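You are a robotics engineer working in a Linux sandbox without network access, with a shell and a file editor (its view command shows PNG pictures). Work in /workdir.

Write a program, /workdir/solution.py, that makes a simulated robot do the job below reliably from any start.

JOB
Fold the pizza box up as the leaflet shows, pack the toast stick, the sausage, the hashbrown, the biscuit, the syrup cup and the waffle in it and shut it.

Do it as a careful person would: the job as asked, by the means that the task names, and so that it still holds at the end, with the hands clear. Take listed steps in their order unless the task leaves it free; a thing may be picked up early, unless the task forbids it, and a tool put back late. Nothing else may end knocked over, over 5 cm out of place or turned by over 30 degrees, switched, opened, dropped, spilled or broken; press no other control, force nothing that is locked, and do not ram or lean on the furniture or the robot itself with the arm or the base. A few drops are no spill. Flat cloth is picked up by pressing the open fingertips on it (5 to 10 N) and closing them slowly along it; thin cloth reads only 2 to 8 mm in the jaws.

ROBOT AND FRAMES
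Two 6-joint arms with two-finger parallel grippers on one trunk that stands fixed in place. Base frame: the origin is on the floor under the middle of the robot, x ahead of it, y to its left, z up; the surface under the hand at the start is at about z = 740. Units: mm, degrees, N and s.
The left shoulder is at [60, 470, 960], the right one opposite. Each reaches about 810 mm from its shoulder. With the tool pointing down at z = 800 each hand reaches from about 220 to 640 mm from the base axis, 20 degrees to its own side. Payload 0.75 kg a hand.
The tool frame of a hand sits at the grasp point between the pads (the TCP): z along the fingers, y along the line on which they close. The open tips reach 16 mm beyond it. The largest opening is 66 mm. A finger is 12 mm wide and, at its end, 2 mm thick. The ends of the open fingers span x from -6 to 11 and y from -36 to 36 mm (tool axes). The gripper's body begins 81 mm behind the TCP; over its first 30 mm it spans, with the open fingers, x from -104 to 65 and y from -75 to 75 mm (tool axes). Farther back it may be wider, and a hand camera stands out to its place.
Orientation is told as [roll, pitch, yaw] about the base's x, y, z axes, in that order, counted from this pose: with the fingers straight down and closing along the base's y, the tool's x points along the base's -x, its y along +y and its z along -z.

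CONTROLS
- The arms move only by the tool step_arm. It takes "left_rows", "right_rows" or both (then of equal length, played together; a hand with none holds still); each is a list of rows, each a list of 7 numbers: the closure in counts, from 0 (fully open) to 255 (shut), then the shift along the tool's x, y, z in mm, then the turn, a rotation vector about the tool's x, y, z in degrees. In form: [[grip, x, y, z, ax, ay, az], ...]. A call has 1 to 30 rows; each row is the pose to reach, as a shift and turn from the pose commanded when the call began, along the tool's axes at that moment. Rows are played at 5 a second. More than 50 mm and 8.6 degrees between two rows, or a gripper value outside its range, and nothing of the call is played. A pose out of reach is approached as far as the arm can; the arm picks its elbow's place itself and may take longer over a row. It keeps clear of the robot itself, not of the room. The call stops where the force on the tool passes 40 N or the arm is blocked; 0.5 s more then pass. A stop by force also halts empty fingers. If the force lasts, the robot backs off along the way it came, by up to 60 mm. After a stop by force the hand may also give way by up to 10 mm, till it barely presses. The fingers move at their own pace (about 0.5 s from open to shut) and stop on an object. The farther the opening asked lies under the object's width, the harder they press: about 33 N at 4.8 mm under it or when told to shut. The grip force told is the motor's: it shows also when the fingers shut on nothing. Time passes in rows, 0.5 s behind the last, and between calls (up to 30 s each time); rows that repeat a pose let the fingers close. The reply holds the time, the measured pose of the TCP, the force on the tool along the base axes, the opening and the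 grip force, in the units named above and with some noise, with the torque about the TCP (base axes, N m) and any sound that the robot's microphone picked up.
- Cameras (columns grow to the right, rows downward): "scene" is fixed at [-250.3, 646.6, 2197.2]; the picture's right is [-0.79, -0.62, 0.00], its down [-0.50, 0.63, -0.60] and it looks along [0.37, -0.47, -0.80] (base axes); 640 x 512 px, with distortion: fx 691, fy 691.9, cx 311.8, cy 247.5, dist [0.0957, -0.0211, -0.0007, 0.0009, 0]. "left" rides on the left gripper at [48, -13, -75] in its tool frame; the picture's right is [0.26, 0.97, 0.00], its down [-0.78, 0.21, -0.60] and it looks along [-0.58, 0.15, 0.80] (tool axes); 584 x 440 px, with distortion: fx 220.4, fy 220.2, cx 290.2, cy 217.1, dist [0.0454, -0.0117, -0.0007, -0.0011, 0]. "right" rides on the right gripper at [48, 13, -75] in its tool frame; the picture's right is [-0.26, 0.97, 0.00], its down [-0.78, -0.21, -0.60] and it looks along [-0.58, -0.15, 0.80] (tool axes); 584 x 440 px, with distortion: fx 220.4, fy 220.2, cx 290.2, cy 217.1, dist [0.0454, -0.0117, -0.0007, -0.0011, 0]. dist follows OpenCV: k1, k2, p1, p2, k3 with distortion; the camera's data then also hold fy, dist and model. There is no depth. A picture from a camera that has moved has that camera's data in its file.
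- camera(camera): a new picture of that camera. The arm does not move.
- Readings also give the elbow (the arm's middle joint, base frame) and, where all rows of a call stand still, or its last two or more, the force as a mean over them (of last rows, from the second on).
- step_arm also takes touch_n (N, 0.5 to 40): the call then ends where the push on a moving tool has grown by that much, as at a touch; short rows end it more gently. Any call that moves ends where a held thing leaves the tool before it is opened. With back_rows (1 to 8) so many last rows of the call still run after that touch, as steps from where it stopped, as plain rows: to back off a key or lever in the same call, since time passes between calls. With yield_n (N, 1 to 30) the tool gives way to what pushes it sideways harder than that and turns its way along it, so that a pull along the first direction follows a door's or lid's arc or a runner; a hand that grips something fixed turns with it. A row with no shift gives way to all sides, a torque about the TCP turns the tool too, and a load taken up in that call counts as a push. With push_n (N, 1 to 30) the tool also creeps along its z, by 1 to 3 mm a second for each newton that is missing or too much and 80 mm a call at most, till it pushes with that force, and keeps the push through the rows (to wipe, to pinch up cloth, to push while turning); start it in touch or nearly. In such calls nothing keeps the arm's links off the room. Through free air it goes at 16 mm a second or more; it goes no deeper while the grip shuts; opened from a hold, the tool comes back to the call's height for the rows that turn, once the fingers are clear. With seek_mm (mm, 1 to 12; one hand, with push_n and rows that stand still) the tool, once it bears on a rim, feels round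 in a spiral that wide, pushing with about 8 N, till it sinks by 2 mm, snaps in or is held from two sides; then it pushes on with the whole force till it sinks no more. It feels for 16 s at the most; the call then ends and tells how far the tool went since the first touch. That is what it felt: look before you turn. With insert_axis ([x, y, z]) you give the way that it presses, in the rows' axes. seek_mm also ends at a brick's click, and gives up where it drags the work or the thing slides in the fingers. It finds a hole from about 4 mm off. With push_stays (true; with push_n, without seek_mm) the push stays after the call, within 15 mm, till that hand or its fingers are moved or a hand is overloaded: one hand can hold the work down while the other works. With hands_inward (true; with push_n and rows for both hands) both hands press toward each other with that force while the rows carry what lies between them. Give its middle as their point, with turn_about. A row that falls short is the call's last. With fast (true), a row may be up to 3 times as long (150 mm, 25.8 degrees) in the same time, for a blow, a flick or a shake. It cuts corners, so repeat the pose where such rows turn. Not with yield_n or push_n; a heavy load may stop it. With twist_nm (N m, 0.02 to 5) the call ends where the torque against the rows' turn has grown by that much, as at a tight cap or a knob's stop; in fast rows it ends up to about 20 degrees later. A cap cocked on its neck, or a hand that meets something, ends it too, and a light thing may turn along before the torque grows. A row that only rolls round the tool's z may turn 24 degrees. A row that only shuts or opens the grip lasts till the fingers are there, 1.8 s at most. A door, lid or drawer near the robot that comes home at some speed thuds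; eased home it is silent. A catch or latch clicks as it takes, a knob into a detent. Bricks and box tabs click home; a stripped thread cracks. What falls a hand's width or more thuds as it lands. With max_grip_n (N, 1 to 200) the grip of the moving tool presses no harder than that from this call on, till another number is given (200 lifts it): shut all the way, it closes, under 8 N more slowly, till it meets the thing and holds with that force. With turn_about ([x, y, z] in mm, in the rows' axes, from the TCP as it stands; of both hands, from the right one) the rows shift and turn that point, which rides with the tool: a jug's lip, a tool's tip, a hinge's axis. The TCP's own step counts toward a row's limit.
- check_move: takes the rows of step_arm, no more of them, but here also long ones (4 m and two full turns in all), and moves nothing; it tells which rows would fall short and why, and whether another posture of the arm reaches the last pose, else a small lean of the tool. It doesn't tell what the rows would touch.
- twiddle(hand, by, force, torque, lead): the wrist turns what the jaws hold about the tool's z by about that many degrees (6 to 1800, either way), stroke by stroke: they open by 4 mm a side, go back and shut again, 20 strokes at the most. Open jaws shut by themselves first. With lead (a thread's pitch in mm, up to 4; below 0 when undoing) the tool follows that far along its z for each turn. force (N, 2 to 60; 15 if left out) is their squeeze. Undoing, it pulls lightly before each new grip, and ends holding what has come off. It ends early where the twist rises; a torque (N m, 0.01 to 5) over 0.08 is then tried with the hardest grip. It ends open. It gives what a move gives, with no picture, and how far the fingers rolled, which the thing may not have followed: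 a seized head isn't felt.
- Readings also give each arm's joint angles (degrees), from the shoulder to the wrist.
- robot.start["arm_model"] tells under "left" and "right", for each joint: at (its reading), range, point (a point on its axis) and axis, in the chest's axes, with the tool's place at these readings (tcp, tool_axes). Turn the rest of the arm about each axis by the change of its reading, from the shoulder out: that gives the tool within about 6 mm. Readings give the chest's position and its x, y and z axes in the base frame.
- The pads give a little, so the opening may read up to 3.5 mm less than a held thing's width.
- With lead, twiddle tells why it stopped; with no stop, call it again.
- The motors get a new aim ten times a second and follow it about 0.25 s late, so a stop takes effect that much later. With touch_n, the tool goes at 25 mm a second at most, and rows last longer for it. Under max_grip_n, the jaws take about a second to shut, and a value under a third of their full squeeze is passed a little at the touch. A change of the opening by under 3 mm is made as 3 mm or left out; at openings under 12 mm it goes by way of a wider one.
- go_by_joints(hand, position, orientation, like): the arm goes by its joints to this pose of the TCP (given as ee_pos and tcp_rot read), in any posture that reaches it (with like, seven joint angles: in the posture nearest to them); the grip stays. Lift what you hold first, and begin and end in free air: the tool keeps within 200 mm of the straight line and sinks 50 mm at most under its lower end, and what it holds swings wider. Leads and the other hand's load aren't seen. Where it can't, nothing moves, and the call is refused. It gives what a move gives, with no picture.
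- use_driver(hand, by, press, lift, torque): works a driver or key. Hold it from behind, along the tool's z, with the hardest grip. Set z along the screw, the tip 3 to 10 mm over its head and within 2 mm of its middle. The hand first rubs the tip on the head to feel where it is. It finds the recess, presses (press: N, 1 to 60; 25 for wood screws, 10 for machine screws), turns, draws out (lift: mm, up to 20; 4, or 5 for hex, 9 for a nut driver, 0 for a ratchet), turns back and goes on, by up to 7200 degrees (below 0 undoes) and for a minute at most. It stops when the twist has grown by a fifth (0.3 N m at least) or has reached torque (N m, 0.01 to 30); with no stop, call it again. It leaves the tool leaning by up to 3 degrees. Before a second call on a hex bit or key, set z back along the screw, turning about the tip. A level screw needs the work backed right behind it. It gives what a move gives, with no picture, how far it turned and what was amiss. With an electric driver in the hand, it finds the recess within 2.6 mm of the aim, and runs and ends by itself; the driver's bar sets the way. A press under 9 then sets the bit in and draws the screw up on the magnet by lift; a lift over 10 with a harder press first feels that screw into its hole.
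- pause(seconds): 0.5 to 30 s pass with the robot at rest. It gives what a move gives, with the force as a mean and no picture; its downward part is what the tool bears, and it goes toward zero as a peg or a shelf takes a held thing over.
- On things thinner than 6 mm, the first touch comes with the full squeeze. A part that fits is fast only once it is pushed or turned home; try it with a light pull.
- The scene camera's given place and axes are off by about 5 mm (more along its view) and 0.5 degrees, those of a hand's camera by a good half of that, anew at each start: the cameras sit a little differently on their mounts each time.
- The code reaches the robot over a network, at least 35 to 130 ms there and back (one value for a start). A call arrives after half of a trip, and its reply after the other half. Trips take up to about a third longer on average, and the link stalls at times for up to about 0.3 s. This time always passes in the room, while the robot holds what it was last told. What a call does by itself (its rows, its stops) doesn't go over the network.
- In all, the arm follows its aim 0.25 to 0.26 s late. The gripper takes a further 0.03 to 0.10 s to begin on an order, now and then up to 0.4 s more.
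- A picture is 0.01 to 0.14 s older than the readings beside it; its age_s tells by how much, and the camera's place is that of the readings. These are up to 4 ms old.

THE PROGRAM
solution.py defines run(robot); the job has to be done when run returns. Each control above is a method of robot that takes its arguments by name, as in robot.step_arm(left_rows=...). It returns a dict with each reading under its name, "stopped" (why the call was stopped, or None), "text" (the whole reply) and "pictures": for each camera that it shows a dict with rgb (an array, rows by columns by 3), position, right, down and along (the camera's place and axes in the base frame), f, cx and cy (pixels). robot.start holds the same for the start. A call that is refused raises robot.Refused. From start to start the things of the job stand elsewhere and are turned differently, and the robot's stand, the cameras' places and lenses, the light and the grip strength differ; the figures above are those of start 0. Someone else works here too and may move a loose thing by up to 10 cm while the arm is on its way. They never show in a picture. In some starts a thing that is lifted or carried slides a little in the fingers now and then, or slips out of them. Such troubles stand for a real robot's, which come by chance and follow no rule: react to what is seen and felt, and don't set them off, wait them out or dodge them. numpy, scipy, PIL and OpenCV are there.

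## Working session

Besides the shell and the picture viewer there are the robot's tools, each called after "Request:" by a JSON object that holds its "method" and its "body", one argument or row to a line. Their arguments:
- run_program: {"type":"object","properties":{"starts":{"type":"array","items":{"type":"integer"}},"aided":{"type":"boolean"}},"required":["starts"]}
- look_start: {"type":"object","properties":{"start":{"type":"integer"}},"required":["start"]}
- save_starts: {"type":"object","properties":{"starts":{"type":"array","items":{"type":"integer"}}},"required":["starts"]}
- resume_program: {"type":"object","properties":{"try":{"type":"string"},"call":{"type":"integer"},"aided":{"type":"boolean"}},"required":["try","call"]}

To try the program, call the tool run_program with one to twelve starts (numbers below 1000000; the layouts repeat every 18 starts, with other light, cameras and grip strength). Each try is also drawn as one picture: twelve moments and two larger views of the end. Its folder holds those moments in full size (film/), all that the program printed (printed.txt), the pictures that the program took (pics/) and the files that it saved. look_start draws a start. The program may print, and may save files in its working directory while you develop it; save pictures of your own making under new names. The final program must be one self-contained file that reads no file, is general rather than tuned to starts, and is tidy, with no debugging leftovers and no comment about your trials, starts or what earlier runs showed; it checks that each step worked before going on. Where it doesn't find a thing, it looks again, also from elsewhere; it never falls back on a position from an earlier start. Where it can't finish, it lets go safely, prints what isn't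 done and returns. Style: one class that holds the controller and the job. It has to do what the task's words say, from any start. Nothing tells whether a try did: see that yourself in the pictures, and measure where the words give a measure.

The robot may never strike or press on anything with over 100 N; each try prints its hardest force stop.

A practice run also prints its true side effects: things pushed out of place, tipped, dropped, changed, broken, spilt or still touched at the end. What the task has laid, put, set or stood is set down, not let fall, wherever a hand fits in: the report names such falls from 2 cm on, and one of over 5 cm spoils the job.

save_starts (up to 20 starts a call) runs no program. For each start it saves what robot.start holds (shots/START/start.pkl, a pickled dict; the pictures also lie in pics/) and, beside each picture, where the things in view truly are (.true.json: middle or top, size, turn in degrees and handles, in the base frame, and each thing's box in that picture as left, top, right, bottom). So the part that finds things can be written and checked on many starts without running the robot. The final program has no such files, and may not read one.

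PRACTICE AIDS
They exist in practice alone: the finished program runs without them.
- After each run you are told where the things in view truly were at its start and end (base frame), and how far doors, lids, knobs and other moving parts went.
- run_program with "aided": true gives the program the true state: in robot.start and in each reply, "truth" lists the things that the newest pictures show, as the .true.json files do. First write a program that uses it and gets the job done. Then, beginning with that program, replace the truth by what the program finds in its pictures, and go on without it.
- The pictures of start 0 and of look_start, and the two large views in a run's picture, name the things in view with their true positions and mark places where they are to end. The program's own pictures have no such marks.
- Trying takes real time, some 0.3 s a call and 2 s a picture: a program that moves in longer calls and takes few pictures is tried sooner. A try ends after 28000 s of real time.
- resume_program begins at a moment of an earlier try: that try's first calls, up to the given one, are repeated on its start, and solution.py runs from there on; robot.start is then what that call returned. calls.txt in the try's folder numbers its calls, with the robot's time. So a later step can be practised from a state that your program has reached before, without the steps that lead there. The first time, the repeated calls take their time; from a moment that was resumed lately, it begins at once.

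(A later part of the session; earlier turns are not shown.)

```bash
cd /workdir; cat src/f_food.py
```

```text
    # ------------------------------------------------------------------ finding the foods

    def solids(self, panels=CREASES, foods=()):
        """These panels and foods as slabs: axes, middles, sizes and corner radii."""
        poses, slabs = panel_poses(self.state), []
        for name in panels:
            low, high = np.min(PANELS[name][3], 0), np.max(PANELS[name][3], 0)
            rotation, shift = poses[name]
            slabs.append((rotation, rotation @ vec(*(low + high) / 2, CARD / 2) + shift, vec(*high - low, CARD), 0))
        for name in foods:
            pose, (size, corner, *_) = self.things[name], THINGS[name]
            slabs.append((turn(Z * pose[3]), pose[:3] + Z * size[2] / 2, size, corner))
        return [np.array(part, float) for part in zip(*slabs)]

    def ground(self, place):
        """The height of what lies under a place: the box's floor, the board or the table."""
        if np.abs(self.local(vec(*place[:2], 0))[:2]).max() < 98:
            return TABLE + CARD
        board, size = self.things["board"], THINGS["board"].size
        return TABLE + size[2] * (outline_distance((vec(*place[:2], 0) - board[:3]) @ turn(Z * board[3]), size, 0) < 0)

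    @staticmethod
    def colours(rgb, blur):
        """A picture's redness, yellowness and brightness."""
        red, green, blue = cv2.split(np.log(cv2.GaussianBlur(rgb.astype(np.float32), (0, 0), blur) + 8))
        return np.stack([red - green, green - blue, green], -1)

    def match(self, name, picture, near, span):
        """The best match, within a span of a place, of a thing that lies at that place's height: score and pose."""
        size, corner, tint, grain = THINGS[name]
        scale = 5.0 if name == "board" else 2.5 if span > 200 else 1.25
        half = int(np.hypot(*size[:2]) / 2 / scale) + 5
        origin = near[:2] - span - half * scale
        view = self.top_view(picture, near[2] + size[2] - (9 if name == "sausage" else 2), origin,
                             [2 * (span + half * scale)] * 2, scale)
        everything = self.colours(picture["rgb"], 1.5)
        wood = np.median(everything[(everything[..., 0] > 0.25) & (everything[..., 1] > 0.33)
                                    & (everything[..., 2] > np.log(50))], 0)
        colours = np.minimum(self.colours(view, 1.6 / scale) - wood, [0.24, 0.5, 9])
        alike, wooden = (np.exp(-0.5 * ((miss / spread) ** 2).sum(-1)) for miss, spread in (
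            (colours - tint, (0.075, 0.2, 0.45)), (colours, (0.06, 0.09, 0.3))))
        alike *= 1 - wooden
        rough = np.abs(self.colours(view, 1.2 / scale) - self.colours(view, 4 / scale))[..., 2]
        rough = cv2.GaussianBlur(rough, (0, 0), 6 / scale)[half:-half, half:-half]
        unlike = 0.25 * excess(np.abs(np.log((rough + 0.01) / (grain + 0.01))) - 0.45) * (name != "board")
        grid = np.stack(np.meshgrid(*[np.arange(-half, half + 1) * scale] * 2, indexing="ij"), -1)
        best = (-np.inf,)
        for yaw in np.arange(0, symmetry(name), 3 if symmetry(name) > 15 else 15):
            distance = outline_distance(grid @ turn(Z * yaw)[:2, :2], size, corner)
            inside = np.clip(0.5 - distance / scale, 0, 1) * (distance > -28)
            rim = (distance > 1) & (distance < 5 + 2 * scale)
            score = cv2.matchTemplate(np.float32(alike), np.float32(inside / inside.sum() - rim / rim.sum()),
                                      cv2.TM_CCORR) - unlike
            row, column = np.unravel_index(score.argmax(), score.shape)
            best = max(best, (score.max(), yaw, row, column))
        score, yaw, row, column = best
        return score, vec(*origin + (vec(row, column) + half) * scale, near[2], yaw)

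    def sight(self, name, picture, near, span):
        """Looks for a food in a picture, about a place; notes where it lies and tells whether it was seen."""
        score, pose = self.match(name, picture, vec(*near[:2], self.ground(near)), span)
        if pose[2] != self.ground(pose):
            score, pose = self.match(name, picture, vec(*pose[:2], self.ground(pose)), 25)
        self.spotted(name, picture, score, pose)
        seen = score > max(0.2, *(self.match(other, picture, pose, 25)[0] for other in PACKING if other != name))
        if seen:
            self.things[name] = pose
        return seen

    def sight_closely(self, hand, name, near):
        """Looks for a food under a hand. Glare may hide it, so the hand also looks from a little aside."""
        tip, tool = forward(hand, self.aim[hand])
        inward = unit((SHOULDER[hand] - tip) * [1, 1, 0])
        for aside in (0 * Z, 45 * inward + 10 * Z, 25 * inward + 45 * np.cross(Z, inward) + 25 * Z):
            if aside.any():
                self.move(hand, (tip + aside, tool))
            if self.sight(name, self.shoot(hand), near, 125):
                return
        raise Failed(f"the {name} isn't where it was")

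    def survey_foods(self, names):
        """Finds the board and these foods anywhere within reach: with the scene camera, else with the left hand's."""
        for hand in HANDS:
            self.park(hand)
        picture, middle = self.shoot("scene"), vec(470, 20, TABLE)
        self.forget(BOX, [25, 25, 6])
        self.observe(picture)
        self.things["board"] = self.match("board", picture, middle, 330)[1]
        missing = [name for name in names if not self.sight(name, picture, middle, 380)]
        tray, board = self.at(0, 0, 0), self.things["board"][:3]
        for place in (tray, (tray + board) / 2, board):
            if missing:
                self.overlook(place)
                picture = self.shoot("left")
                missing = [name for name in missing if not self.sight(name, picture, place, 190)]
        if missing:
            raise Failed(f"the {missing[0]} can't be found")

    def overlook(self, place):
        """Brings the left hand's camera over a place, or as near to it as it gets."""
        radial = (place - SHOULDER["left"]) * [1, 1, 0]
        tip = SHOULDER["left"] + unit(radial) * np.clip(np.linalg.norm(radial) + 15, 330, 625)
        heading = np.degrees(np.arctan2(radial[1], radial[0]))
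        self.travel("left", vec(max(tip[0], BEAM + 90), tip[1], TABLE + 150),
                    turn(Z * heading) @ turn(Y * -16) @ DOWN, OPEN)

    # ------------------------------------------------------------------ packing

    @staticmethod
    def holding(name, pose, grip, height=0.0):
        """The hand's pose when it holds a food: turned about it, leaning along it and rolled across it."""
        (yaw, lean, roll), (_, width, thickness) = grip, THINGS[name].size
        tool = turn(Z * (pose[3] + yaw)) @ turn(X * roll) @ turn(Y * lean) @ DOWN
        lowest = 4 + abs(lean) / 14 + abs(tool[2, 1]) * width / 2
        return pose[:3] + Z * (thickness / 2 + height) + tool[:, 2] * (thickness / 2 - lowest) / -tool[2, 2], tool

    def grips(self, hand, name, pose, spare):
        """For each lean, a hand's cheapest grip on a food at a pose, with its cost. The jaws are that much
        wider than the food."""
        solids = self.solids(foods=[other for other in PACKING if other != name])
        width = THINGS[name].size[1]
        rolls = np.array([0, 1, -1] if symmetry(name) > 15 else [0]) * min(350 / width, 13)

        def cost(grip):
            tip, tool = self.holding(name, pose, grip)
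            strain = self.strain(hand, [(tip, tool), (vec(*tip[:2], CARRY + 4), tool)], alone=True)
            if strain == np.inf:
                return strain
            gap = clearance(*arm_balls(hand, inverse(hand, tip, tool), min(width + spare, OPEN)), solids)
            return strain / 2 + abs(grip[1]) / 4 + 35 * bool(grip[2]) + 6 * excess(2 - gap)

        return {lean: min((cost(grip), grip) for grip in product(range(0, 360, symmetry(name)), [lean], rolls))
                for lean in (0, 12, -12, 22, -22, 32, -32, 40)}

    def stopovers(self, name):
        """Free poses between the arms, where one can set a food down for the other."""
        (length, width, height), _ = THINGS[name][:2]
        solids = self.solids(foods=[other for other in PACKING if other != name])
        places = sorted(product(range(280, 600, 30), range(-240, 241, 30)),
                        key=lambda place: max(np.hypot(*(place - SHOULDER[hand][:2])) for hand in HANDS))
        found = []
        for place, yaw in product(places, range(0, symmetry(name), 45)):
            pose, axes = vec(*place, self.ground(place), yaw), turn(Z * yaw)
            corners = [pose[:3] + axes @ vec(a * (length / 2 + 4), b * (width / 2 + 14), 0) for a, b in product((1, -1), (1, -1))]
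            line = pose[:3] + Z * height / 2 + np.outer([-1, 0, 1], axes[:, 0] * (length - width) / 2)
            firm = pose[2] > TABLE or min(on_map(self.room, np.array(corners)).min(), on_map(self.support, np.array(corners)).min() - 25) > 0
            if firm and all(self.ground(corner) == pose[2] for corner in corners) and clearance(line, width / 2, solids) > 14:
                found.append(pose)
                if len(found) == 30:
                    break
        return found

    def slot(self, name):
        return vec(*self.at(*PACKING[name], CARD), self.state[BOX][2])

    def plan_transfer(self, name):
        """The cheapest way of bringing a food to its place, or to a stopover from which it can be brought there."""
        def grips(pose, spare):
            return {hand: self.grips(hand, name, pose, spare) for hand in HANDS}

        def best(takes, puts, goal):
            return min((Transfer(cost + puts[hand][lean][0], name, hand, grip, puts[hand][lean][1], goal)
                        for hand in HANDS for lean, (cost, grip) in takes[hand].items()), key=lambda plan: plan.cost)

        takes, puts = grips(self.things[name], 16), grips(self.slot(name), 7)
        plans = [best(takes, puts, self.slot(name))]
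        if plans[0].cost > 40 + sum(min(cost for hand in HANDS for cost, _ in ways[hand].values()) for ways in (takes, puts)):
            for pose in self.stopovers(name):
                there = grips(pose, 16)
                first = best(takes, there, pose)
                plans.append(first._replace(cost=first.cost + 40 + best(there, puts, pose).cost))
        return min(plans, key=lambda plan: plan.cost)

    def next_transfer(self, names):
        """The plan for the first of these foods that is easy to pack, else for the easiest."""
        plans = []
        for name in names:
            plans.append(self.plan_transfer(name))
            if plans[-1].cost < 190:
                break
        plan = min(plans, key=lambda plan: plan.cost)
        if plan.cost == np.inf:
            raise Failed(f"the {plan.name} is out of reach")
        return plan

    def pick_up(self, plan):
        """Takes a food, unless the hand's camera shows that it doesn't lie where the plan has it; tells which."""
        name, hand = plan.name, plan.hand
        expected, width = self.things[name], THINGS[name].size[1]
        self.park(HANDS[hand == "left"])
        tip, tool = self.holding(name, expected, plan.take)
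        self.travel(hand, vec(*tip[:2], CARRY + 4), tool, OPEN, height=CARRY + 4)
        self.sight_closely(hand, name, expected)
        pose = self.things[name]
        pose[3] = expected[3] + wrap(pose[3] - expected[3], symmetry(name)) * (symmetry(name) > 15)
        holding = partial(self.holding, name, pose, plan.take)
        if np.linalg.norm(pose[:3] - expected[:3]) > 12 or abs(pose[3] - expected[3]) > 10 or not self.reaches(hand, *holding(), 1):
            return False
        self.move(hand, (*holding(45), min(width + 18, OPEN)), holding(26), speed=12)
        self.settle(hand)
        self.move(hand, holding(), speed=7)
        self.settle(hand, tries=2)
        self.squeeze = 4.0
        self.grip(hand, 0, rows=6)
        self.tell("gripped " + name, hand)
        if abs(self.opening(hand) - width) > 8:
            raise Failed(f"the {name} isn't between the fingers")
        self.carrying = True
        self.move(hand, holding(20), speed=7)
        return True

    def carry(self, hand, name, pose, grip):
        tip, tool = self.holding(name, pose, grip)
        self.travel(hand, vec(*tip[:2], CARRY), tool, height=CARRY)
        self.things[name] = pose + vec(0, 0, CARRY - tip[2], 0)

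    def set_down(self, hand, name, pose, grip):
        """Lowers the food that a hand holds to a pose, lets go and rises."""
        holding = partial(self.holding, name, pose, grip)
        self.move(hand, holding(55), holding(30), speed=12)
        self.settle(hand)
        self.move(hand, holding(1.5), speed=6)
        self.settle(hand, tries=2)
        self.tell("lowered " + name, hand)
        self.carrying, self.things[name] = False, pose
        self.grip(hand, min(self.opening(hand) + 8, OPEN), rows=3)
        self.move(hand, holding(26), speed=7)
        self.move(hand, holding(55), (*holding(CARRY - pose[2]), OPEN), speed=15)

    def transfer(self, plan):
        """Carries a food to its place in the box or to a stopover, and sees where it has come to lie."""
        _, name, hand, take, put, goal = plan
        boxed = np.array_equal(goal, self.slot(name))
        origin = self.things[name]
        try:
            if not self.pick_up(plan):
                return
            origin = self.things[name]
            self.carry(hand, name, goal, put)
            picture = self.shoot(hand)
            score, held = self.match(name, picture, self.things[name], 15)
            self.spotted(name, picture, score, held)
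            slid = vec(*(held - self.things[name])[:3], 0) * (score > 0.25)
            if boxed:
                self.glance(picture)
                goal = self.slot(name)
            self.set_down(hand, name, goal - slid, put)
        except Failed:
            if self.carrying and self.opening(hand) > THINGS[name].size[1] - 8:
                self.carry(hand, name, origin, take)
                self.set_down(hand, name, origin, take)
            self.carrying = False
            raise
        self.sight_closely(hand, name, goal)

    def glance(self, picture):
        """Corrects the state by a picture of the box, which may have been nudged; its lid may have crept."""
        self.forget(BOX, [3, 3, 0.9])
        self.forget([FOLD["back"], FOLD["lid"]], 1.5)
        self.observe(picture)

    def packed(self, name, tolerance):
        """Whether a food lies that near to its place, and clear of where the wings and the flap go."""
        pose, (size, corner, *_) = self.things[name], THINGS[name]
        axes = turn(Z * (pose[3] - self.state[BOX][2]))[:2, :2]
        extent = np.abs(axes) @ (vec(*size[:2]) / 2 - corner) + corner
        return (np.linalg.norm(pose[:2] - self.slot(name)[:2]) < tolerance
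                and np.all(np.abs(self.local(pose[:3])[:2] + [0, 4]) + extent < [84, 93]))

    def pack(self):
        """Packs the foods one by one. After a mishap, all that isn't packed yet is looked for anew."""
        tries, waiting = dict.fromkeys(PACKING, 0), list(PACKING)
        self.attempt(self.survey_foods, waiting, tries=2)
        while waiting:
            plan = self.next_transfer(waiting)
            self.log("plan", round(plan.cost), plan.name, plan.hand, vec(*plan.take), vec(*plan.put), self.local(plan.goal[:3]))
            tries[plan.name] += 1
            if tries[plan.name] > 9:
                raise Failed(f"the {plan.name} isn't packed")
            try:
                self.transfer(plan)
            except Failed as trouble:
                self.log("RETRY", plan.name, trouble)
                self.let_go()
                self.attempt(self.survey_foods, waiting, tries=2)
            waiting = [name for name in waiting if not self.packed(name, 10 + 15 * excess(tries[name] - 3))]
```

```bash
cd /workdir; cat src/c_vision.py src/c_wplace.py
```

```text
    # ------------------------------------------------------------------ seeing

    def shoot(self, name):
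        """A new picture, with the joint angles and the mount of the camera that took it."""
        picture = dict(self.call("camera", camera=name)["pictures"][name], name=name)
        if name in HANDS:
            tip, tool = self.read_pose(name)
            picture["joints"] = self.read_joints(name)
            picture["mount"] = ((picture["position"] - tip) @ tool, tool.T @ camera_axes(picture))
            picture["opening"] = self.reading[name + "_width"]
        return picture

    def camera_pose(self, picture, state=None):
        """The camera's true place and axes."""
        state = self.state if state is None else state
        name = picture["name"]
        if name == "scene":
            return picture["position"] + state[SCENE][:3], turn(state[SCENE][3:]) @ camera_axes(picture)
        tip, tool = forward(name, picture["joints"] + state[JOINTS[name]])
        tool = turn(state[WOBBLE][3:]) @ tool @ turn(state[MOUNT[name]])
        place, axes = picture["mount"]
        return tip + state[WOBBLE][:3] + tool @ (place + self.camera_shift[name]), tool @ axes

    def project(self, picture, points, state=None):
        place, axes = self.camera_pose(picture, state)
        return pixels(picture, (points - place) @ axes)

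    def sight_fingers(self, pictures):
        """Finds how a hand's camera sits, from the edges of the open fingers in its pictures."""
        lines = []
        for s in (-1, 1):
            lines += [((2.5, 33 * s, 0), (-3.5, 33 * s, 0), Z), ((-5.6, 33 * s, -4.7), (-9.6, 33 * s, -57.7), -X),
                      ((6.05, 37.6 * s, -4.7), (10.9, 46.9 * s, -27.7), Y * s)]
        points = np.concatenate([np.linspace(a, b, 8) for a, b, _ in lines])
        ways = np.repeat([unit(vec(*b) - vec(*a)) for a, b, _ in lines], 8, 0)
        outs = np.repeat([out for _, _, out in lines], 8, 0)
        first = pictures[0]
        red = np.mean([cv2.GaussianBlur(p["rgb"][..., 0].astype(np.float32), (0, 0), 0.7) for p in pictures], 0)
        place, axes = first["mount"]
        shift = vec(0, 0, -1.7)

        def seen(offset, at=points):
            return pixels(first, (at - place - offset) @ axes)

        for span in (18, 10, 5, 3):
            spot = seen(shift)
            normal = unit(seen(shift, points + ways) - spot)[:, ::-1] * [-1, 1]
            normal *= np.sign(((seen(shift, points + outs) - spot) * normal).sum(1))[:, None]
            steps = np.arange(-span - 2, span + 2.01, 0.25)
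            line = sample(red, spot[:, None] + steps[:, None] * normal[:, None])
            rise = (line[:, 12:-4] - line[:, 4:-12]) / (line[:, :-16] + 30)
            found = rise.max(1) > 0.25
            target = spot + steps[8:-8][rise.argmax(1), None] * normal
            for _ in range(5):
                miss = ((target - seen(shift)) * normal).sum(1)
                slope = np.stack([((seen(shift + d) - seen(shift)) * normal).sum(1) for d in np.eye(3)], 1)
                weight = found / (1 + (miss / max(0.5, span / 5)) ** 2)
                shift = shift + np.linalg.solve(slope.T @ (slope * weight[:, None]) + np.eye(3) / 50,
                                                slope.T @ (weight * miss) - shift / 50)
        self.camera_shift[first["name"]] = shift

    def top_view(self, picture, height, corner, size, scale):
        """The picture as seen from straight above at that height; rows run along x, columns along y."""
        x, y = np.meshgrid(*(corner[i] + np.arange(0, size[i], scale) for i in (0, 1)), indexing="ij")
        place, axes = self.camera_pose(picture)
        points = (np.stack([x, y, np.full_like(x, height)], -1) - place) @ axes
        spot = pixels(picture, points).astype(np.float32)
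        spot[np.hypot(points[..., 0], points[..., 1]) > 1.8 * points[..., 2]] = -9
        return cv2.remap(picture["rgb"], spot[..., 0], spot[..., 1], cv2.INTER_LINEAR)

    def find_blank(self, picture):
        """Finds the flat blank anywhere on the table; tells how well it matches, from 0 to 1."""
        corner, scale, half = vec(-250, -1150), 5.0, 72
        view = self.top_view(picture, TABLE + CARD, corner, (1400, 2100), scale).astype(np.float32)
        warmth = np.log((view[..., 0] + 8) / (view[..., 2] + 8))
        card = ((warmth < 0.42) & (view[..., 2] > 85)).astype(np.float32)
        wood = ((warmth > 0.55) & (view[..., 0] > 60)).astype(np.float32)
        middle = vec(0, -90, 0)
        best = (-1,)
        for yaw in range(-180, 180, 3):
            shape = np.zeros((2 * half + 1,) * 2, np.uint8)
            for *_, outline in PANELS.values():
                points = (np.c_[outline, np.zeros(len(outline))] - middle) @ turn(Z * yaw).T / scale + half
                cv2.fillPoly(shape, [np.round(points[:, 1::-1]).astype(np.int32)], 1)
            rim = cv2.dilate(shape, np.ones((7, 7))) - shape
            score = cv2.matchTemplate(card - wood, np.float32(shape / shape.sum() - 0.5 * rim / rim.sum()),
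                                      cv2.TM_CCORR) / 1.5
            row, column = np.unravel_index(score.argmax(), score.shape)
            best = max(best, (score.max(), yaw, row, column))
        score, yaw, row, column = best
        self.state[BOX] = [*(corner + (vec(row, column) + half) * scale - (turn(Z * yaw) @ middle)[:2]), yaw]
        self.forget(BOX, [15, 15, 3])
        return score

    def map_table(self, pictures):
        """Maps how far each place lies from the table's rim and from the things that stand on it."""
        views = [self.top_view(picture, TABLE, MAP_CORNER, MAP_SIZE, MAP_STEP) for picture in pictures]
        blank = np.zeros(views[0].shape[:2], np.uint8)
        for *_, outline in PANELS.values():
            corners = np.array([self.at(x, y, 0)[:2] for x, y in outline])
            cv2.fillPoly(blank, [np.int32((corners - MAP_CORNER)[:, ::-1] / MAP_STEP + 0.5)], 1)
        around = cv2.dilate(blank, np.ones((21, 21))) > blank
        table = cv2.dilate(blank, np.ones((5, 5)))
        for view in views:
            red, green, blue = cv2.split(cv2.GaussianBlur(view.astype(np.float32), (0, 0), 0.7) + 8)
            hue, warm = np.log(red / green), np.log(red / blue) > 0.42
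            table |= (warm & (red > 0.6 * np.median(red[around & warm]))
                      & (np.abs(hue - np.median(hue[around & warm])) < 0.17))
        parts = cv2.connectedComponents(cv2.morphologyEx(table, cv2.MORPH_OPEN, np.ones((7, 7))))[1]
        table = parts == np.median(parts[blank > 0])
        unseen = cv2.dilate(np.uint8(~views[0].any(-1)), np.ones((5, 5))) > 0
        free = table | unseen & (depth_map(table) > -70)
        free[:int(np.median(table[:, blank.any(0)].argmax(0))) + 6] = True
        self.room, self.support = depth_map(free), depth_map(table)

    def forget(self, where, spread):
        """Widens the doubt about a part of the state."""
        index = np.atleast_1d(np.arange(STATE_SIZE)[where])
        self.covariance[index, index] += np.square(spread)

    def edge_points(self, state, local):
        poses = panel_poses(state)
        points = np.zeros_like(local)
        for name, (rotation, shift) in poses.items():
            mine = EDGE_PANEL == name
            points[mine] = local[mine] @ rotation.T + shift
        return points

    def hidden(self, eye, points, state):
        """Which of the box's edge points don't show: on a flat crease, or behind a food or another panel."""
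        covered = (EDGE_FOLD >= 0) & (state[EDGE_FOLD] < 60)
        for name, pose in self.things.items():
            if name in PACKING:
                size, corner = THINGS[name][:2]
                for height in (pose[2] + 3, pose[2] + size[2]):
                    share = (height - eye[2]) / (points[:, 2] - eye[2])
                    hit = (eye + (points - eye) * share[:, None] - pose[:3]) @ turn(Z * pose[3])
                    covered |= (share > 0) & (share < 1.05) & (outline_distance(hit, size, corner) < 8)
        for name, (rotation, shift) in panel_poses(state).items():
            a, b = (eye - shift) @ rotation - Z * CARD / 2, (points - shift) @ rotation - Z * CARD / 2
            crosses = (a[2] * b[:, 2] < 0) & (np.abs(b[:, 2]) > CARD / 2 + 0.5) & (EDGE_PANEL != name)
            outline = np.float32(PANELS[name][3])
            for i in np.flatnonzero(crosses & ~covered):
                hit = a + (b[i] - a) * a[2] / (a[2] - b[i, 2])
                covered[i] = cv2.pointPolygonTest(outline, (hit[0], hit[1]), True) > -3
        return covered

    @staticmethod
    def tints(picture):
        """The picture's blue, in which card is bright, and its warmth, in which wood is."""
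        rgb = cv2.GaussianBlur(picture["rgb"].astype(np.float32), (0, 0), 0.7)
        return rgb[..., 2], np.log((rgb[..., 0] + 8) / (rgb[..., 2] + 8))

    def search(self, picture, panels, step):
        """The state with the box moved, by some steps of that many mm, to where its outline best parts card from wood."""
        blue, warmth = self.tints(picture)
        card, wood = (warmth < 0.42) & (blue > 55), warmth > 0.55
        eye, axes = self.camera_pose(picture)
        points = self.edge_points(self.state, EDGE_PLACE + Z * CARD / 2)
        out = self.edge_points(self.state, EDGE_PLACE + Z * CARD / 2 + EDGE_OUT) - points
        pick = np.flatnonzero(~self.hidden(eye, points, self.state) & np.isin(EDGE_PANEL, panels))[::2]
        ray = unit(points - eye)
        out = unit(out - ray * (out * ray).sum(1, keepdims=True))
        margin = (0.7 * step + 2 * np.linalg.norm(points - eye, axis=1) / picture["f"])[:, None]
        steps = np.arange(-10, 11)
        shifts = np.stack(np.meshgrid(steps, steps, [0]), -1).reshape(-1, 1, 3)
        middle, best = self.at(0, 0, 0), (-np.inf,)
        for yaw in np.arange(-8, 9) * 0.35 * step:
            spots = []
            for side in (-1, 1):
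                moved = ((points + side * margin * out)[pick] - middle) @ turn(Z * yaw).T + middle + shifts * step
                ahead = (moved - eye) @ axes
                spot = np.round(pixels(picture, ahead)).astype(int)
                inside = np.all((spot >= 0) & (spot < card.shape[::-1]), -1) & in_view(ahead)
                spots.append((spot[..., 1] * inside, spot[..., 0] * inside))
            score = ((card[spots[0]] & wood[spots[1]]).sum(1) - 0.5 * (wood[spots[0]] & inside).sum(1)
                     - 0.5 * np.linalg.norm(shifts[:, 0], axis=1) - 1.5 * abs(yaw) / step)
            best = max(best, (score.max(), *shifts[score.argmax(), 0, :2] * step, yaw))
        state = self.state.copy()
        state[BOX] += best[1:]
        return state

    def silhouette(self, picture, state, panels):
        """The part of the picture that these panels cover, less a narrow rim."""
        eye, axes = self.camera_pose(picture, state)
        poses, mask = panel_poses(state), np.zeros(picture["rgb"].shape[:2], np.uint8)
        for name in panels:
            corners, (rotation, shift) = np.array(PANELS[name][3]), poses[name]
            rim = np.concatenate(np.linspace(corners, np.roll(corners, -1, 0), 12, axis=1))
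            ahead = (rim @ rotation[:, :2].T + shift - eye) @ axes
            if in_view(ahead).sum() > 2:
                cv2.fillPoly(mask, [np.int32(pixels(picture, ahead[in_view(ahead)]) + 0.5)], 1)
        return np.float32(cv2.erode(mask, np.ones((5, 5))))

    def fit_edges(self, picture, state, prior, panels):
        """Fits the state, from a guess, to the cut edges of these panels."""
        blue, warmth = self.tints(picture)
        trust = np.linalg.inv(self.covariance)
        loose = np.diag(self.covariance) > 1e-4
        for limit in (24, 14, 8, 5, 3, 3):
            eye, axes = self.camera_pose(picture, state)
            floor = self.edge_points(state, EDGE_PLACE)
            up = self.edge_points(state, EDGE_PLACE + Z) - floor
            local = EDGE_PLACE + np.outer(((eye - floor) * up).sum(1) > 0, Z * CARD)

            def seen(state, at=local):
                return self.project(picture, self.edge_points(state, at), state)

            spot = seen(state)
            normal = unit(seen(state, local + EDGE_WAY) - spot)[:, ::-1] * [-1, 1]
            normal *= np.sign(((seen(state, local + EDGE_OUT) - spot) * normal).sum(1))[:, None]
            slope = np.zeros((len(spot), STATE_SIZE))
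            slope[:, loose] = np.stack([((seen(state + d) - spot) * normal).sum(1) / 0.01
                                        for d in np.eye(STATE_SIZE)[loose] * 0.01], 1)
            points = self.edge_points(state, local)
            visible = (np.isin(EDGE_PANEL, panels) & in_view((points - eye) @ axes) & ~self.hidden(eye, points, state)
                       & np.all((spot > 4) & (spot < vec(*blue.shape[::-1]) - 5), 1))
            doubt = np.sqrt(np.einsum("ij,jk,ik->i", slope, self.covariance, slope))
            span = np.minimum(limit, 3 + 3 * doubt)[:, None]
            steps = np.arange(-limit - 4, limit + 4.01, 0.5)
            where = spot[:, None] + steps[:, None] * normal[:, None]
            b, w = sample(blue, where), sample(warmth, where)
            steps = steps[8:-8]
            fall = b[:, 6:-10] - b[:, 10:-6]
            card_ends = (w[:, 2:-14] < 0.42) & (b[:, 2:-14] > 55) & (np.maximum(w[:, 13:-3], w[:, 16:]) > w[:, 2:-14] + 0.25)
            score = fall * card_ends * (np.abs(steps) <= span) * (1 - 0.3 * (steps / span) ** 2)
            k, i = score[:, 1:-1].argmax(1) + 1, np.arange(len(spot))
            before, peak, after = fall[i, k - 1], fall[i, k], fall[i, k + 1]
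            usable = visible & (score[i, k] > 12) & (peak >= before) & (peak >= after)
            miss = steps[k] + 0.25 * (before - after) / np.minimum(before - 2 * peak + after, -1e-6)
            step = np.zeros(STATE_SIZE)
            for round_ in range(6):
                noise = max(0.5, limit / (3 + 1.5 * round_))
                weight = usable * 0.2 / noise ** 2 / (1 + ((miss - slope @ step) / noise) ** 2) ** 2
                posterior = np.linalg.inv(slope.T @ (slope * weight[:, None]) + trust)
                step = posterior @ (slope.T @ (weight * miss) - trust @ (state - prior))
            state = state + step
        wrong = (visible & (w[:, :6].min(1) > 0.55) & (b[:, :6].min(1) > 15)
                 & (sample(self.silhouette(picture, state, panels), where[:, 2]) > 0.5))
        return Fit(state, (posterior + posterior.T) / 2, (usable & (np.abs(miss - slope @ step) < 1.2)).sum(), wrong.sum())

    def observe(self, picture):
        """Corrects the state by a picture of the box, trying several guesses where the doubt is wide."""
        self.state[WOBBLE] = 0
        self.covariance[WOBBLE, :] = self.covariance[:, WOBBLE] = 0
        self.forget(WOBBLE, [0.7, 0.7, 0.7, 0.2, 0.2, 0.2])
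        doubt = np.sqrt(np.diag(self.covariance))
        unsure = [name for name in CREASES if doubt[FOLD[name]] > 10]
        panels = [name for name in PANELS if not any(name in family(other) for other in unsure)]
        guesses = [self.state] + [self.search(picture, panels, step)
                                  for step, least in ((3.5, 1), (11.0, 10)) if doubt[BOX][2] > least]

        def best_of(fits):
            return max(fits, key=lambda fit: fit.right - fit.wrong)

        best = best_of(self.fit_edges(picture, guess, self.state, panels) for guess in guesses)
        for name in unsure:
            panels += [name] + [other for other in family(name) if other not in unsure]
            guesses = np.tile([best.state, self.state], (5, 1, 1))
            guesses[1:, :, FOLD[name]] = [[0], [35], [65], [90]]
            best = best_of(self.fit_edges(picture, guess, prior, panels) for guess, prior in guesses)
        self.seen(picture, best)
        if best.right < 16 + 3 * best.wrong:
            raise Failed("the box isn't where it was")
        self.state, self.covariance = best.state, best.covariance

    # ------------------------------------------------------------------ the box's frame

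    def at(self, x, y, z):
        """A point of the box's frame in the base frame."""
        return turn(Z * self.state[BOX][2]) @ vec(x, y, z) + vec(*self.state[BOX][:2], TABLE)

    def way(self, x, y, z):
        return turn(Z * self.state[BOX][2]) @ vec(x, y, z)

    def local(self, point):
        return (point - self.at(0, 0, 0)) @ turn(Z * self.state[BOX][2])

    def tool(self, along, closing):
        """Tool axes with the fingers along one direction of the box's frame, closing along another."""
        z = unit(self.way(*along))
        x = unit(np.cross(self.way(*closing), z))
        return np.array([x, np.cross(z, x), z]).T

    # ------------------------------------------------------------------ finding the box and moving it

    def look(self, camera="right"):
        self.observe(self.shoot(camera))

    def angle(self, name):
        """A fold's angle, the inner wall's with that of the wall's top; 0 while it is in doubt."""
        share = np.isin(np.arange(STATE_SIZE), [FOLD[name], FOLD["top" if name == "inner" else name]]) * 1.0
        return share @ self.state * (share @ self.covariance @ share < 7 ** 2)

    def disturb(self, name, angle):
        """Notes that a panel is being worked on, and should end at about that angle."""
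        self.state[FOLD[name]] = angle
        self.forget(FOLD[name], 15)
        if name == "inner":
            self.state[[FOLD["top"], FOLD[name]]] = angle / 2
        self.forget(BOX, [8, 8, 3])
        for other in CREASES:
            self.forget(FOLD[other], 3 * (self.state[FOLD[other]] > 20) * (name in family(other)))

    def park(self, hand):
        if np.linalg.norm(self.pose(hand)[0] - PARKED[hand]) > 30:
            self.travel(hand, PARKED[hand], DOWN, OPEN)

    def view(self, point, heading):
        """Brings the right hand near a point of the box's frame, with its camera turned about that way."""
        tip = self.at(*point)
        radial = (tip - SHOULDER["right"]) * [1, 1, 0]
        tip += X * excess(BEAM + 115 - tip[0]) - unit(radial) * excess(np.linalg.norm(radial) - 520)
        tools = (turn(Z * (self.state[BOX][2] + heading + extra)) @ DOWN for extra in (0, 20, -20, 40, -40))
        tool = next((tool for tool in tools if self.reaches("right", tip, tool, 6)), DOWN)
        self.travel("right", tip, tool, OPEN)

    def relocate(self):
        """Finds the box anew: from above, then over a wider range, then with the scene camera."""
        for camera, spread in (("right", [12, 12, 4]), ("right", [60, 60, 14]), ("scene", [60, 60, 14])):
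            if camera == "scene":
                self.park("right")
            else:
                self.view((10, -80, 210), 0)
            self.forget(BOX, spread)
            try:
                return self.look(camera)
            except Failed:
                continue
        raise Failed("the box can't be found")

    def best_place(self, costs):
        """Among poses of the box, the one at which one of these ways of doing a step costs least.

        A cost is a function of `spot`, which tells where a point of the box lies in each pose.
        Returns the pose, the side wall by which to move the box there, and the best way's index.
        """
        walls = [side for side in SIDES if self.angle(side) > 66]
        steps = np.arange(-20, 21) * 12.0
        moves = np.stack(np.meshgrid(steps, steps, np.arange(-10, 11) * 6.0 if walls else [0.0]), -1).reshape(-1, 3)
        moving = moves.any(1)

        def spot(x, y, share=1.0):
            poses = self.state[BOX] + moves * share
            cos, sin = np.cos(np.radians(poses[:, 2])), np.sin(np.radians(poses[:, 2]))
            return poses[:, :2] + np.stack([cos * x - sin * y, sin * x + cos * y], -1)

        front = max(self.local(self.edge_points(self.state, EDGE_PLACE))[:, 1].max(), 104) + 2
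        rim = np.concatenate([np.linspace(a, b, 8) for s in (1, -1) for a, b in (
            ((0, front), (s * 95, front)), ((s * 95, front), (s * 150, min(front - 45, 150))),
            ((s * 150, min(front - 45, 150)), (s * 150, -100)), ((s * 150, -100), (s * 136, -325)),
            ((s * 136, -325), (s * 40, -395)))])
        room, *midway = (np.min([on_map(self.room, spot(*point, share)) for point in rim], 0)
                         for share in (1, 0.35, 0.7))
        tightest = np.min([room, *midway], 0)
        total = (3 * moving * excess(18 - room) + 30 * excess(min(room[~moving][0] - 3, 8) - tightest)
                 + 3 * excess(60 - np.minimum(*(on_map(self.support, spot(0, y)) for y in (0, -160))))
                 + excess(110 - np.min([spot(*point)[:, 0] for point in rim[::4]], 0))
                 + 16 * moving + 0.04 * np.linalg.norm(moves * [1, 1, 3], axis=1))
        handles = np.array([self.upright_cost(spot(SIDES[side] * 99, -30), 90) + self.upright_cost(
            spot(SIDES[side] * 99, -30, 0), 90) for side in walls] or [0 * total])
        ways = np.array([cost(spot) for cost in costs])
        total += handles.min(0) * moving + ways.min(0)
        best = total.argmin()
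        self.log("place", moves[best], round(total[best]), round(ways[:, best].min()), "now", round(total[~moving][0]), "room", round(room[best]))
        return self.state[BOX] + moves[best], walls and walls[handles[:, best].argmin()], ways[:, best].argmin()

    @staticmethod
    def upright_cost(places, span):
        """The cost of working at these places with the right hand upright, when it is that wide."""
        reach = np.linalg.norm(places - SHOULDER["right"][:2], axis=-1)
        return 2 * (excess(BEAM + span - places[:, 0]) + excess(reach - 555) + excess(250 - reach))

    def crease_cost(self, name, along, spot):
        """The cost of raising a panel there. The arm is stiffest across its own plane, and a push
        within that plane changes the force on the pin."""
        _, point, axis, _ = PANELS[name]
        origin, axis, out = point + np.abs(axis[:2]) * along, axis[:2], np.cross(Z, axis)[:2]
        radial = spot(*origin) - SHOULDER["right"][:2]
        reach = np.linalg.norm(radial, axis=1)
        cosine = np.clip((radial * (spot(*origin + out) - spot(*origin))).sum(1) / reach, -1, 1)
        angle = np.degrees(np.arccos(cosine))
        margin = np.minimum(
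            np.interp(angle, [0, 15, 30, 45, 105, 120, 135, 180], [450, 490, 525, 535, 500, 450, 410, 395]) - reach,
            reach - np.interp(angle, [0, 30, 60, 120, 180], [320, 260, 220, 230, 300]))
        nearest = np.min([spot(*origin + out * a + axis * b)[:, 0] for a, b in (
            (105, 30), (105, -30), (25, 110), (25, -110), (-150, 60), (-150, -60))], 0)
        return (22000 * np.abs(cosine) / reach + 2 * excess(20 - margin) + 2 * excess(BEAM + 5 - nearest)
                + 3 * excess(20 - on_map(self.support, spot(*origin + out * 60))))

    def make_room(self, *costs):
        """Slides the box to where one of these ways of doing a step is easiest; tells which."""
        for count in range(4):
            goal, wall, way = self.best_place(costs)
            if count == 3 or np.array_equal(goal, self.state[BOX]):
                return way
            if wall:
                self.shift(wall, goal)
            else:
                self.drag(goal)
            self.relocate()

    def drag(self, goal):
        """Presses both fingertips on the middle of the flat blank and slides it to a place."""
        way = vec(*(goal - self.state[BOX])[:2], 0)
        start, tool = self.at(0, -85, CARD), self.tool(-Z, Y)
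        self.travel("right", start + Z * 10, tool, OPEN)
        self.press("right", (start, tool, OPEN), 7)
        before = self.pose("right")[0]
        self.bear("right", [(start + way * 1.15, tool, OPEN)], unit(way) * 2.5 - Z * 7, speed=8, rows=7)
        self.state[BOX][:2] += 0.87 * (self.pose("right")[0] - before)[:2]
        self.move("right", (self.pose("right")[0] + Z * 10, tool), speed=5)

    def shift(self, side, goal):
        """Takes a side wall between the fingers and slides the box to a pose."""
        start = self.state[BOX].copy()

        def pose(place, height, sense, width):
            axes = turn(Z * place[2])
            return (vec(*place[:2], TABLE + height) + axes @ vec(SIDES[side] * 99, -30, 0),
                    axes @ turn(Z * 90 * sense) @ DOWN, width)

        sense = min((1, -1), key=lambda sense: self.strain("right", [pose(p, 28, sense, 0) for p in (start, goal)]))
        self.travel("right", *pose(start, 28, sense, 50))
        self.squeeze = 200.0
        self.grip("right", 0, rows=2)
        if not 0.8 < self.opening() < 5:
            self.disturb(side, 60)
            raise Failed("the side wall isn't between the fingers")
        before = self.pose("right")
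        count = 1 + int(abs(goal[2] - start[2]) / 4)
        self.move("right", *[pose(start + (goal - start) * k / count, 29, sense, 0) for k in range(1, count + 1)],
                  speed=16)
        after = self.pose("right")
        yaw = turn_of(after[1] @ before[1].T)[2]
        self.state[BOX] = [*(after[0] + turn(Z * yaw) @ (self.at(0, 0, 0) - before[0]))[:2], start[2] + yaw]
        self.grip("right", 50, rows=2)
```

```bash
cd /workdir; cat src/d_fold.py src/x_job.py
```

```text
    # ------------------------------------------------------------------ folding

    def opening(self, hand="right"):
        return self.reading[hand + "_width"]

    def fingertips(self, hand, sense):
        """Where the pinning fingertip and the working one are."""
        tip, tool = self.pose(hand)
        half = tool[:, 1] * sense * self.opening(hand) / 2
        return tip - half, tip + half

    @staticmethod
    def spanning(pinning, working, down, sense):
        """The pose and opening with the fingertips at two points and the fingers about along `down`."""
        across = unit(working - pinning)
        along = unit(down - across * (down @ across))
        return ((pinning + working) / 2, np.array([np.cross(across * sense, along), across * sense, along]).T,
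                np.linalg.norm(working - pinning))

    def crease(self, name, along):
        """A crease that lies on the table, with the hand's easiest way of standing astride it."""
        parent, (x, y), axis, _ = PANELS[name]
        y -= 3.4 * (name == "inner")
        origin, out = self.at(*vec(x, y, 0) + np.abs(axis) * along), self.way(*np.cross(Z, axis))
        tilts = (0, 10, -10, 18, -18) if self.angle(name) > FLAT else (0,)
        aside = np.cross(Z, out) * 19 * (name in ("inner", "flap"))  # centres the gripper's body between the walls
        options = [Crease(origin + aside * sense, out, sense, tilt, lean)
                   for sense in (1, -1) for tilt in tilts for lean in (STEEPEST, 36, 24)]
        return min(options, key=lambda crease: abs(crease.tilt) / 3 - 4 * crease.lean + self.strain(
            "right", [self.astride(crease, 5, CARD, lean, 50) for lean in np.linspace(-5, crease.lean, 7)]))

    @staticmethod
    def astride(crease, inset, height, lean, width):
        """The pose with one fingertip that far inside a crease and that high, the other outside it."""
        lean = turn(np.cross(crease.out, Z) * lean)
        across, along = lean @ crease.out, lean @ turn(crease.out * crease.tilt) @ -Z
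        side = np.cross(across * crease.sense, along)
        lift = TIP_THICKNESS * max(across[2], 0) + TIP_WIDTH / 2 * abs(side[2])
        return (crease.origin - crease.out * inset + Z * (height + lift) + across * width / 2,
                np.array([side, across * crease.sense, along]).T, width)

    def inset(self, crease):
        """How far inside the crease the pinning fingertip is."""
        return (crease.origin - self.fingertips("right", crease.sense)[0]) @ crease.out

    def pin(self, crease, inset):
        """Feels for the table with one fingertip and pins the card with the other; returns the lean at
        which the first just clears the table."""
        low = OPEN * np.sin(np.radians(5))
        self.press("right", self.astride(crease, inset, low, -5, OPEN), 12)
        table = self.fingertips("right", crease.sense)[1][2]
        self.bear("right", [self.astride(crease, inset, CARD, lean, OPEN) for lean in (-2.6, 0)], -Z * PIN)
        card = self.fingertips("right", crease.sense)[0][2]
        self.tell(f"table {table - TABLE:.2f} card {card - table:.2f}")
        return np.degrees((table + 0.6 - card) / (OPEN - 4))

    def pinned(self, crease, inset, steps, push=PIN, pull=0.0, tighter=0.0, speed=7.0):
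        """With one fingertip pressed on the card, goes through these leans and openings. A pull inward
        takes the squeeze off that fingertip, so that it doesn't slide."""
        self.bear("right", [(*self.astride(crease, inset, CARD, lean, width)[:2], width - tighter)
                            for lean, width in steps], -Z * push - crease.out * pull, speed)

    def follow(self, crease, inset):
        """The crease where it lies now that the card has gone along with the pinning fingertip."""
        shift = (self.fingertips("right", crease.sense)[0] + crease.out * inset - crease.origin) * [1, 1, 0]
        self.state[BOX][:2] += (crease.out * (shift @ crease.out))[:2]
        self.force["right"][:2] = self.load["right"][:2]
        return crease._replace(origin=crease.origin + shift)

    def pinch(self, crease, inset, lean, span, length):
        """Shuts the jaws from that span on; tells whether they stop at the panel's edge. A steep
        panel doesn't stop them: it rises along the outer finger."""
        while span > inset + 0.35 * length:
            self.pinned(crease, inset, [(lean, span - 5 * (lean > 20))] * 2, PIN + 2, pull=2, tighter=10, speed=60)
            self.tell(f"pinch {span:.1f} inset {self.inset(crease):.1f}")
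            if self.opening() > span - 8:
                return True
            span = self.opening() - 1
        return False

    def roll(self, crease, inset, leans, length):
        """The outer fingertip, which holds the panel's edge, lifts it as the hand rolls over the pinning one."""
        held = self.opening()
        angle = np.arccos(min((held - inset) / length, 1))
        ahead = angle + np.arcsin(inset / length * np.sin(np.radians(leans)))
        spans = held + length * (np.cos(ahead) - np.cos(angle)) - inset * (1 - np.cos(np.radians(leans)))
        self.pinned(crease, inset, zip(leans, spans), PIN + 2, pull=2, tighter=10, speed=60)
        self.peek(f"rolled {leans[-1]:.0f} {spans[-1]:.1f} inset {self.inset(crease):.1f}")

    def raise_panel(self, name, crease, length):
        """Takes a low panel's edge with one fingertip and rolls it up; one that gets steep is shut farther."""
        angle = self.angle(name)
        inset, level = min(OPEN - 4 - length * np.cos(np.radians(angle)), 16), -1.5
        self.move("right", self.astride(crease, inset, 12, level if angle > FLAT else -5, OPEN), speed=15)
        self.settle("right")
        if angle > FLAT:
            self.press("right", self.astride(crease, inset, CARD, level, OPEN), PIN)
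        else:
            level = self.pin(crease, inset)
        inset = self.inset(crease)
        self.disturb(name, min(angle + 24, 60))
        self.squeeze = 8.5
        lean, steep = level, True
        if self.pinch(crease, inset, level, inset + length * np.cos(np.radians(angle)), length):
            held, lean = self.opening(), crease.lean
            start = [level + 1, level + 3]
            if angle <= FLAT:  # the fingertip holds best at the very foot of the edge
                self.pinned(crease, inset, [(level - 0.7, held), (level - 1.2, held)], tighter=3, pull=2, speed=60)
                self.tell("seated %.2f" % np.subtract(*self.fingertips("right", crease.sense))[2])
                start = np.linspace(level - 0.8, 1, 6)
            self.roll(crease, inset, np.r_[start, np.linspace(3.5, lean, 12)], length)
            steep = angle > 15 and not self.pinch(crease, inset, lean, self.opening() - 1, length)
        if steep and angle > 15:
            self.squeeze = 12.0
            self.pinned(crease, inset, [(max(lean, 20), inset + 6), (crease.lean, 0.67 * inset + 2)], 12,
                        tighter=6, speed=4)
            self.peek("leant")
            self.pinned(crease, inset, [(crease.lean * 0.65, inset + 12), (0, inset + 32)], 8, speed=7)
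        else:
            self.pinned(crease, inset, [(max(lean - 5, level), (self.opening() + OPEN) / 2),
                                        (max(lean - 12, level), OPEN), (level, OPEN)], 11, speed=60)
        return self.follow(crease, inset)

    @staticmethod
    def reaching(inset, angle):
        """The lean and opening that put the outer fingertip on a panel that stands at that angle."""
        a, radius = np.radians(angle), 0.7 * inset
        out = inset + TIP_THICKNESS + radius * np.cos(a) + CARD / 2 * np.sin(a)
        up = radius * np.sin(a) - CARD / 2 * (1 + np.cos(a))
        return np.degrees(np.arctan2(up, out)), np.hypot(out, up) - TIP_THICKNESS

    def flatten(self, name, crease, length, last):
        """Pins the card as far inside a raised panel as the jaws span, and holds the panel bent over to an angle."""
        inset = min(length + 4, OPEN - length * np.cos(np.radians(self.angle(name))) - 6)
        self.move("right", self.astride(crease, inset, 60, -1, OPEN), self.astride(crease, inset, 8, -1, OPEN), speed=15)
        self.settle("right")
        self.press("right", self.astride(crease, inset, CARD, -1, OPEN), PIN)
        inset = self.inset(crease)
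        self.disturb(name, lasting(last, HOLD))
        sweep = [self.reaching(inset, angle) for angle in np.linspace(85, last, 7)]
        self.squeeze = 15.0
        self.pinned(crease, inset, sweep, PIN + 3, speed=6)
        self.peek(f"swept {last:.0f} inset {inset:.1f} {self.inset(crease):.1f}")
        self.call("pause", seconds=HOLD)
        self.pinned(crease, inset, sweep[-2::-1] + [(0, OPEN)], 8, speed=6)
        return self.follow(crease, inset)

    def stand_up(self, name, along):
        """Raises a flat panel and bends it over so far that it springs back to about upright."""
        length, wanted, least, last = STANDING[name.split()[-1]]
        for count in range(9):
            inset = 18 + 32 * (self.state[FOLD[name]] > 45)
            self.travel("right", *self.astride(self.crease(name, along), inset, 62, 0, OPEN),
                        height=TABLE + (62 if count else 110))
            self.look()
            angle, crease = self.angle(name), self.crease(name, along)
            self.log("crease", name, along, crease.sense, crease.tilt, crease.lean, round(angle))
            if angle >= least:
                return
            if angle < 45:
                crease = self.raise_panel(name, crease, length)
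            else:
                last = min(last + (wanted - angle) / 0.65 * (angle > 72), 178)
                crease = self.flatten(name, crease, length, last)
            inset, width = self.inset(crease), self.width["right"]
            self.move("right", self.astride(crease, inset, 8, 0, width),
                      self.astride(crease, inset + (OPEN - width) / 2, 14, 0, OPEN), speed=15)
        raise Failed(f"the {name} panel doesn't stand")

    def retreat(self, hand):
        """Stops pressing, lets go, turns the hand upright over its lower fingertip and lifts it clear."""
        self.squeeze = 200.0
        tip, tool = self.pose(hand)
        self.aim[hand], self.effort[hand], self.width[hand] = self.joints(hand), np.zeros(6), self.opening(hand)
        half = tool[:, 1] * np.copysign(0.5, tool[2, 1])
        lower, wide = tip - half * self.opening(hand) + Z * 4, np.clip(self.opening(hand) + 15, 30, OPEN)
        upright = turn(unit(np.cross(tool[:, 2], -Z)) * max(np.degrees(np.arccos(-tool[2, 2])) - 8, 0))
        if not self.reaches(hand, tip + Z * 95, upright @ tool, 2):
            upright = np.eye(3)
        self.move(hand, (tip + Z, tool), (tip + Z * 2.5, tool), (tip + Z * 4, tool), (lower + half * wide, tool, wide),
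                  speed=4)
        tip = lower + upright @ half * wide
        self.move(hand, (tip, upright @ tool), (tip + Z * excess(TABLE + 95 - tip[2]), upright @ tool), speed=20)

    def let_go(self):
        for hand in HANDS:
            if self.pose(hand)[0][2] < TABLE + 65:
                self.retreat(hand)

    def attempt(self, step, *arguments, tries=6):
        """Does a step; where it goes wrong, lets go, finds the box anew and tries again."""
        for count in range(tries):
            try:
                if count:
                    self.relocate()
                return step(*arguments)
            except Failed as trouble:
                self.log("RETRY", step.__name__, trouble)
                self.let_go()
                if count == tries - 1:
                    raise

    def fold_all(self, fold, cost, ways):
        """Folds some panels, the easiest first; a way is a panel's name and where to work on it."""
        tried = dict.fromkeys(ways, 0)

        def fold_easiest():
            left = list(tried)
            way = left[self.make_room(*[lambda spot, way=way: cost(*way, spot) + 8 * tried[way] for way in left])]
            tried[way] += 1
            fold(*way)
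            return way[0]

        while tried:
            done = self.attempt(fold_easiest)
            tried = {way: count for way, count in tried.items() if way[0] != done}
            self.mark(done.replace(" ", "_"))

    def ear_cost(self, name, corner, spot):
        pin = spot(corner[0] * 76, corner[1] * 60)
        return self.upright_cost(pin, 140) + 5 * excess(40 - on_map(self.support, pin))

    def fold_ear(self, name, corner):
        """One fingertip pins the floor near the corner while the hand turns and shuts the ear against it."""
        s, e = corner

        def pose(sense, heading, width, height=0.0):
            across = self.way(-s * np.sin(np.radians(heading)), e * np.cos(np.radians(heading)), 0.05)
            pinning = self.at(s * 76, e * 66, CARD + height)
            return self.spanning(pinning, pinning + unit(across) * width, -Z, sense)

        sweep = ((-58, OPEN), (-27, 60), (-8, 53), (14, 35), (33, 18), (52, CARD + 2))
        pose = partial(pose, min((1, -1), key=lambda sense: self.strain("right", [pose(sense, *step) for step in sweep])))
        self.travel("right", *pose(*sweep[0], 62))
        self.settle("right")
        self.move("right", pose(*sweep[0], 8), speed=14)
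        self.press("right", pose(*sweep[0]), PIN)
        self.disturb(name, 74 + 8 * (e > 0))
        self.squeeze = 20.0
        self.bear("right", [pose(*step) for step in sweep[1:]], -Z * PIN)
        self.peek("ear over")
        if e > 0:
            self.call("pause", seconds=HOLD)
        self.bear("right", [pose(45, 30), pose(40, OPEN)], -Z * 12, speed=9)
        self.peek("ear free")
        self.move("right", pose(40, OPEN, 10), pose(40, OPEN, 70), speed=25)
        self.relocate()
        if self.angle(name) < 55:
            raise Failed(f"the {name} isn't folded in")

    # ------------------------------------------------------------------ the job

    def get_ready(self):
        """Clears the view, finds the blank and maps the table; then learns how the right hand and its camera sit."""
        first = dict(self.reading["pictures"]["scene"], name="scene")
        for hand in HANDS:
            self.anchor(hand)
        self.play({hand: self.track(hand, [(PARKED[hand], DOWN)], 45) for hand in HANDS})
        picture = self.shoot("scene")
        self.find_blank(picture)
        self.observe(picture)
        self.map_table([picture, first])
        pictures = []
        for (x, y, z), along, yaw in (((-20, -300, 130), (0, 0, -1), 10), ((-20, -200, 130), (0, -0.3, -1), 80),
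                                      ((-50, -60, 130), (0.3, 0, -1), 0), ((0, -60, 130), (0, 0.3, -1), -70),
                                      ((-90, -120, 70), (0, 0, -1), 90)):
            tip = self.at(x, y, z)
            self.travel("right", tip + X * excess(BEAM + 110 - tip[0]), self.tool(along, turn(Z * yaw) @ Y), height=0)
            pictures.append(self.shoot("right"))
        self.sight_fingers(pictures)
        for picture in pictures:
            self.observe(picture)
        self.mark("cal")

    def fold_sides(self):
        self.fold_all(self.stand_up, self.crease_cost, [(side, along) for side in SIDES for along in (-60, 0, 65)])

    def bend_inner_wall(self):
        self.fold_all(self.stand_up, self.crease_cost, [("inner", 0)])

    def fold_ears(self):
        self.fold_all(self.fold_ear, self.ear_cost, [
            (f"{side} {end} ear", (s, e)) for side, s in SIDES.items() for end, e in (("front", 1), ("back", -1))])

    def fold_wings(self):
        self.fold_all(self.stand_up, self.crease_cost,
                      [(side + " wing", along) for side in SIDES for along in (-225, -265, -305)])
        self.fold_all(self.stand_up, self.crease_cost, [("flap", 0)])
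```

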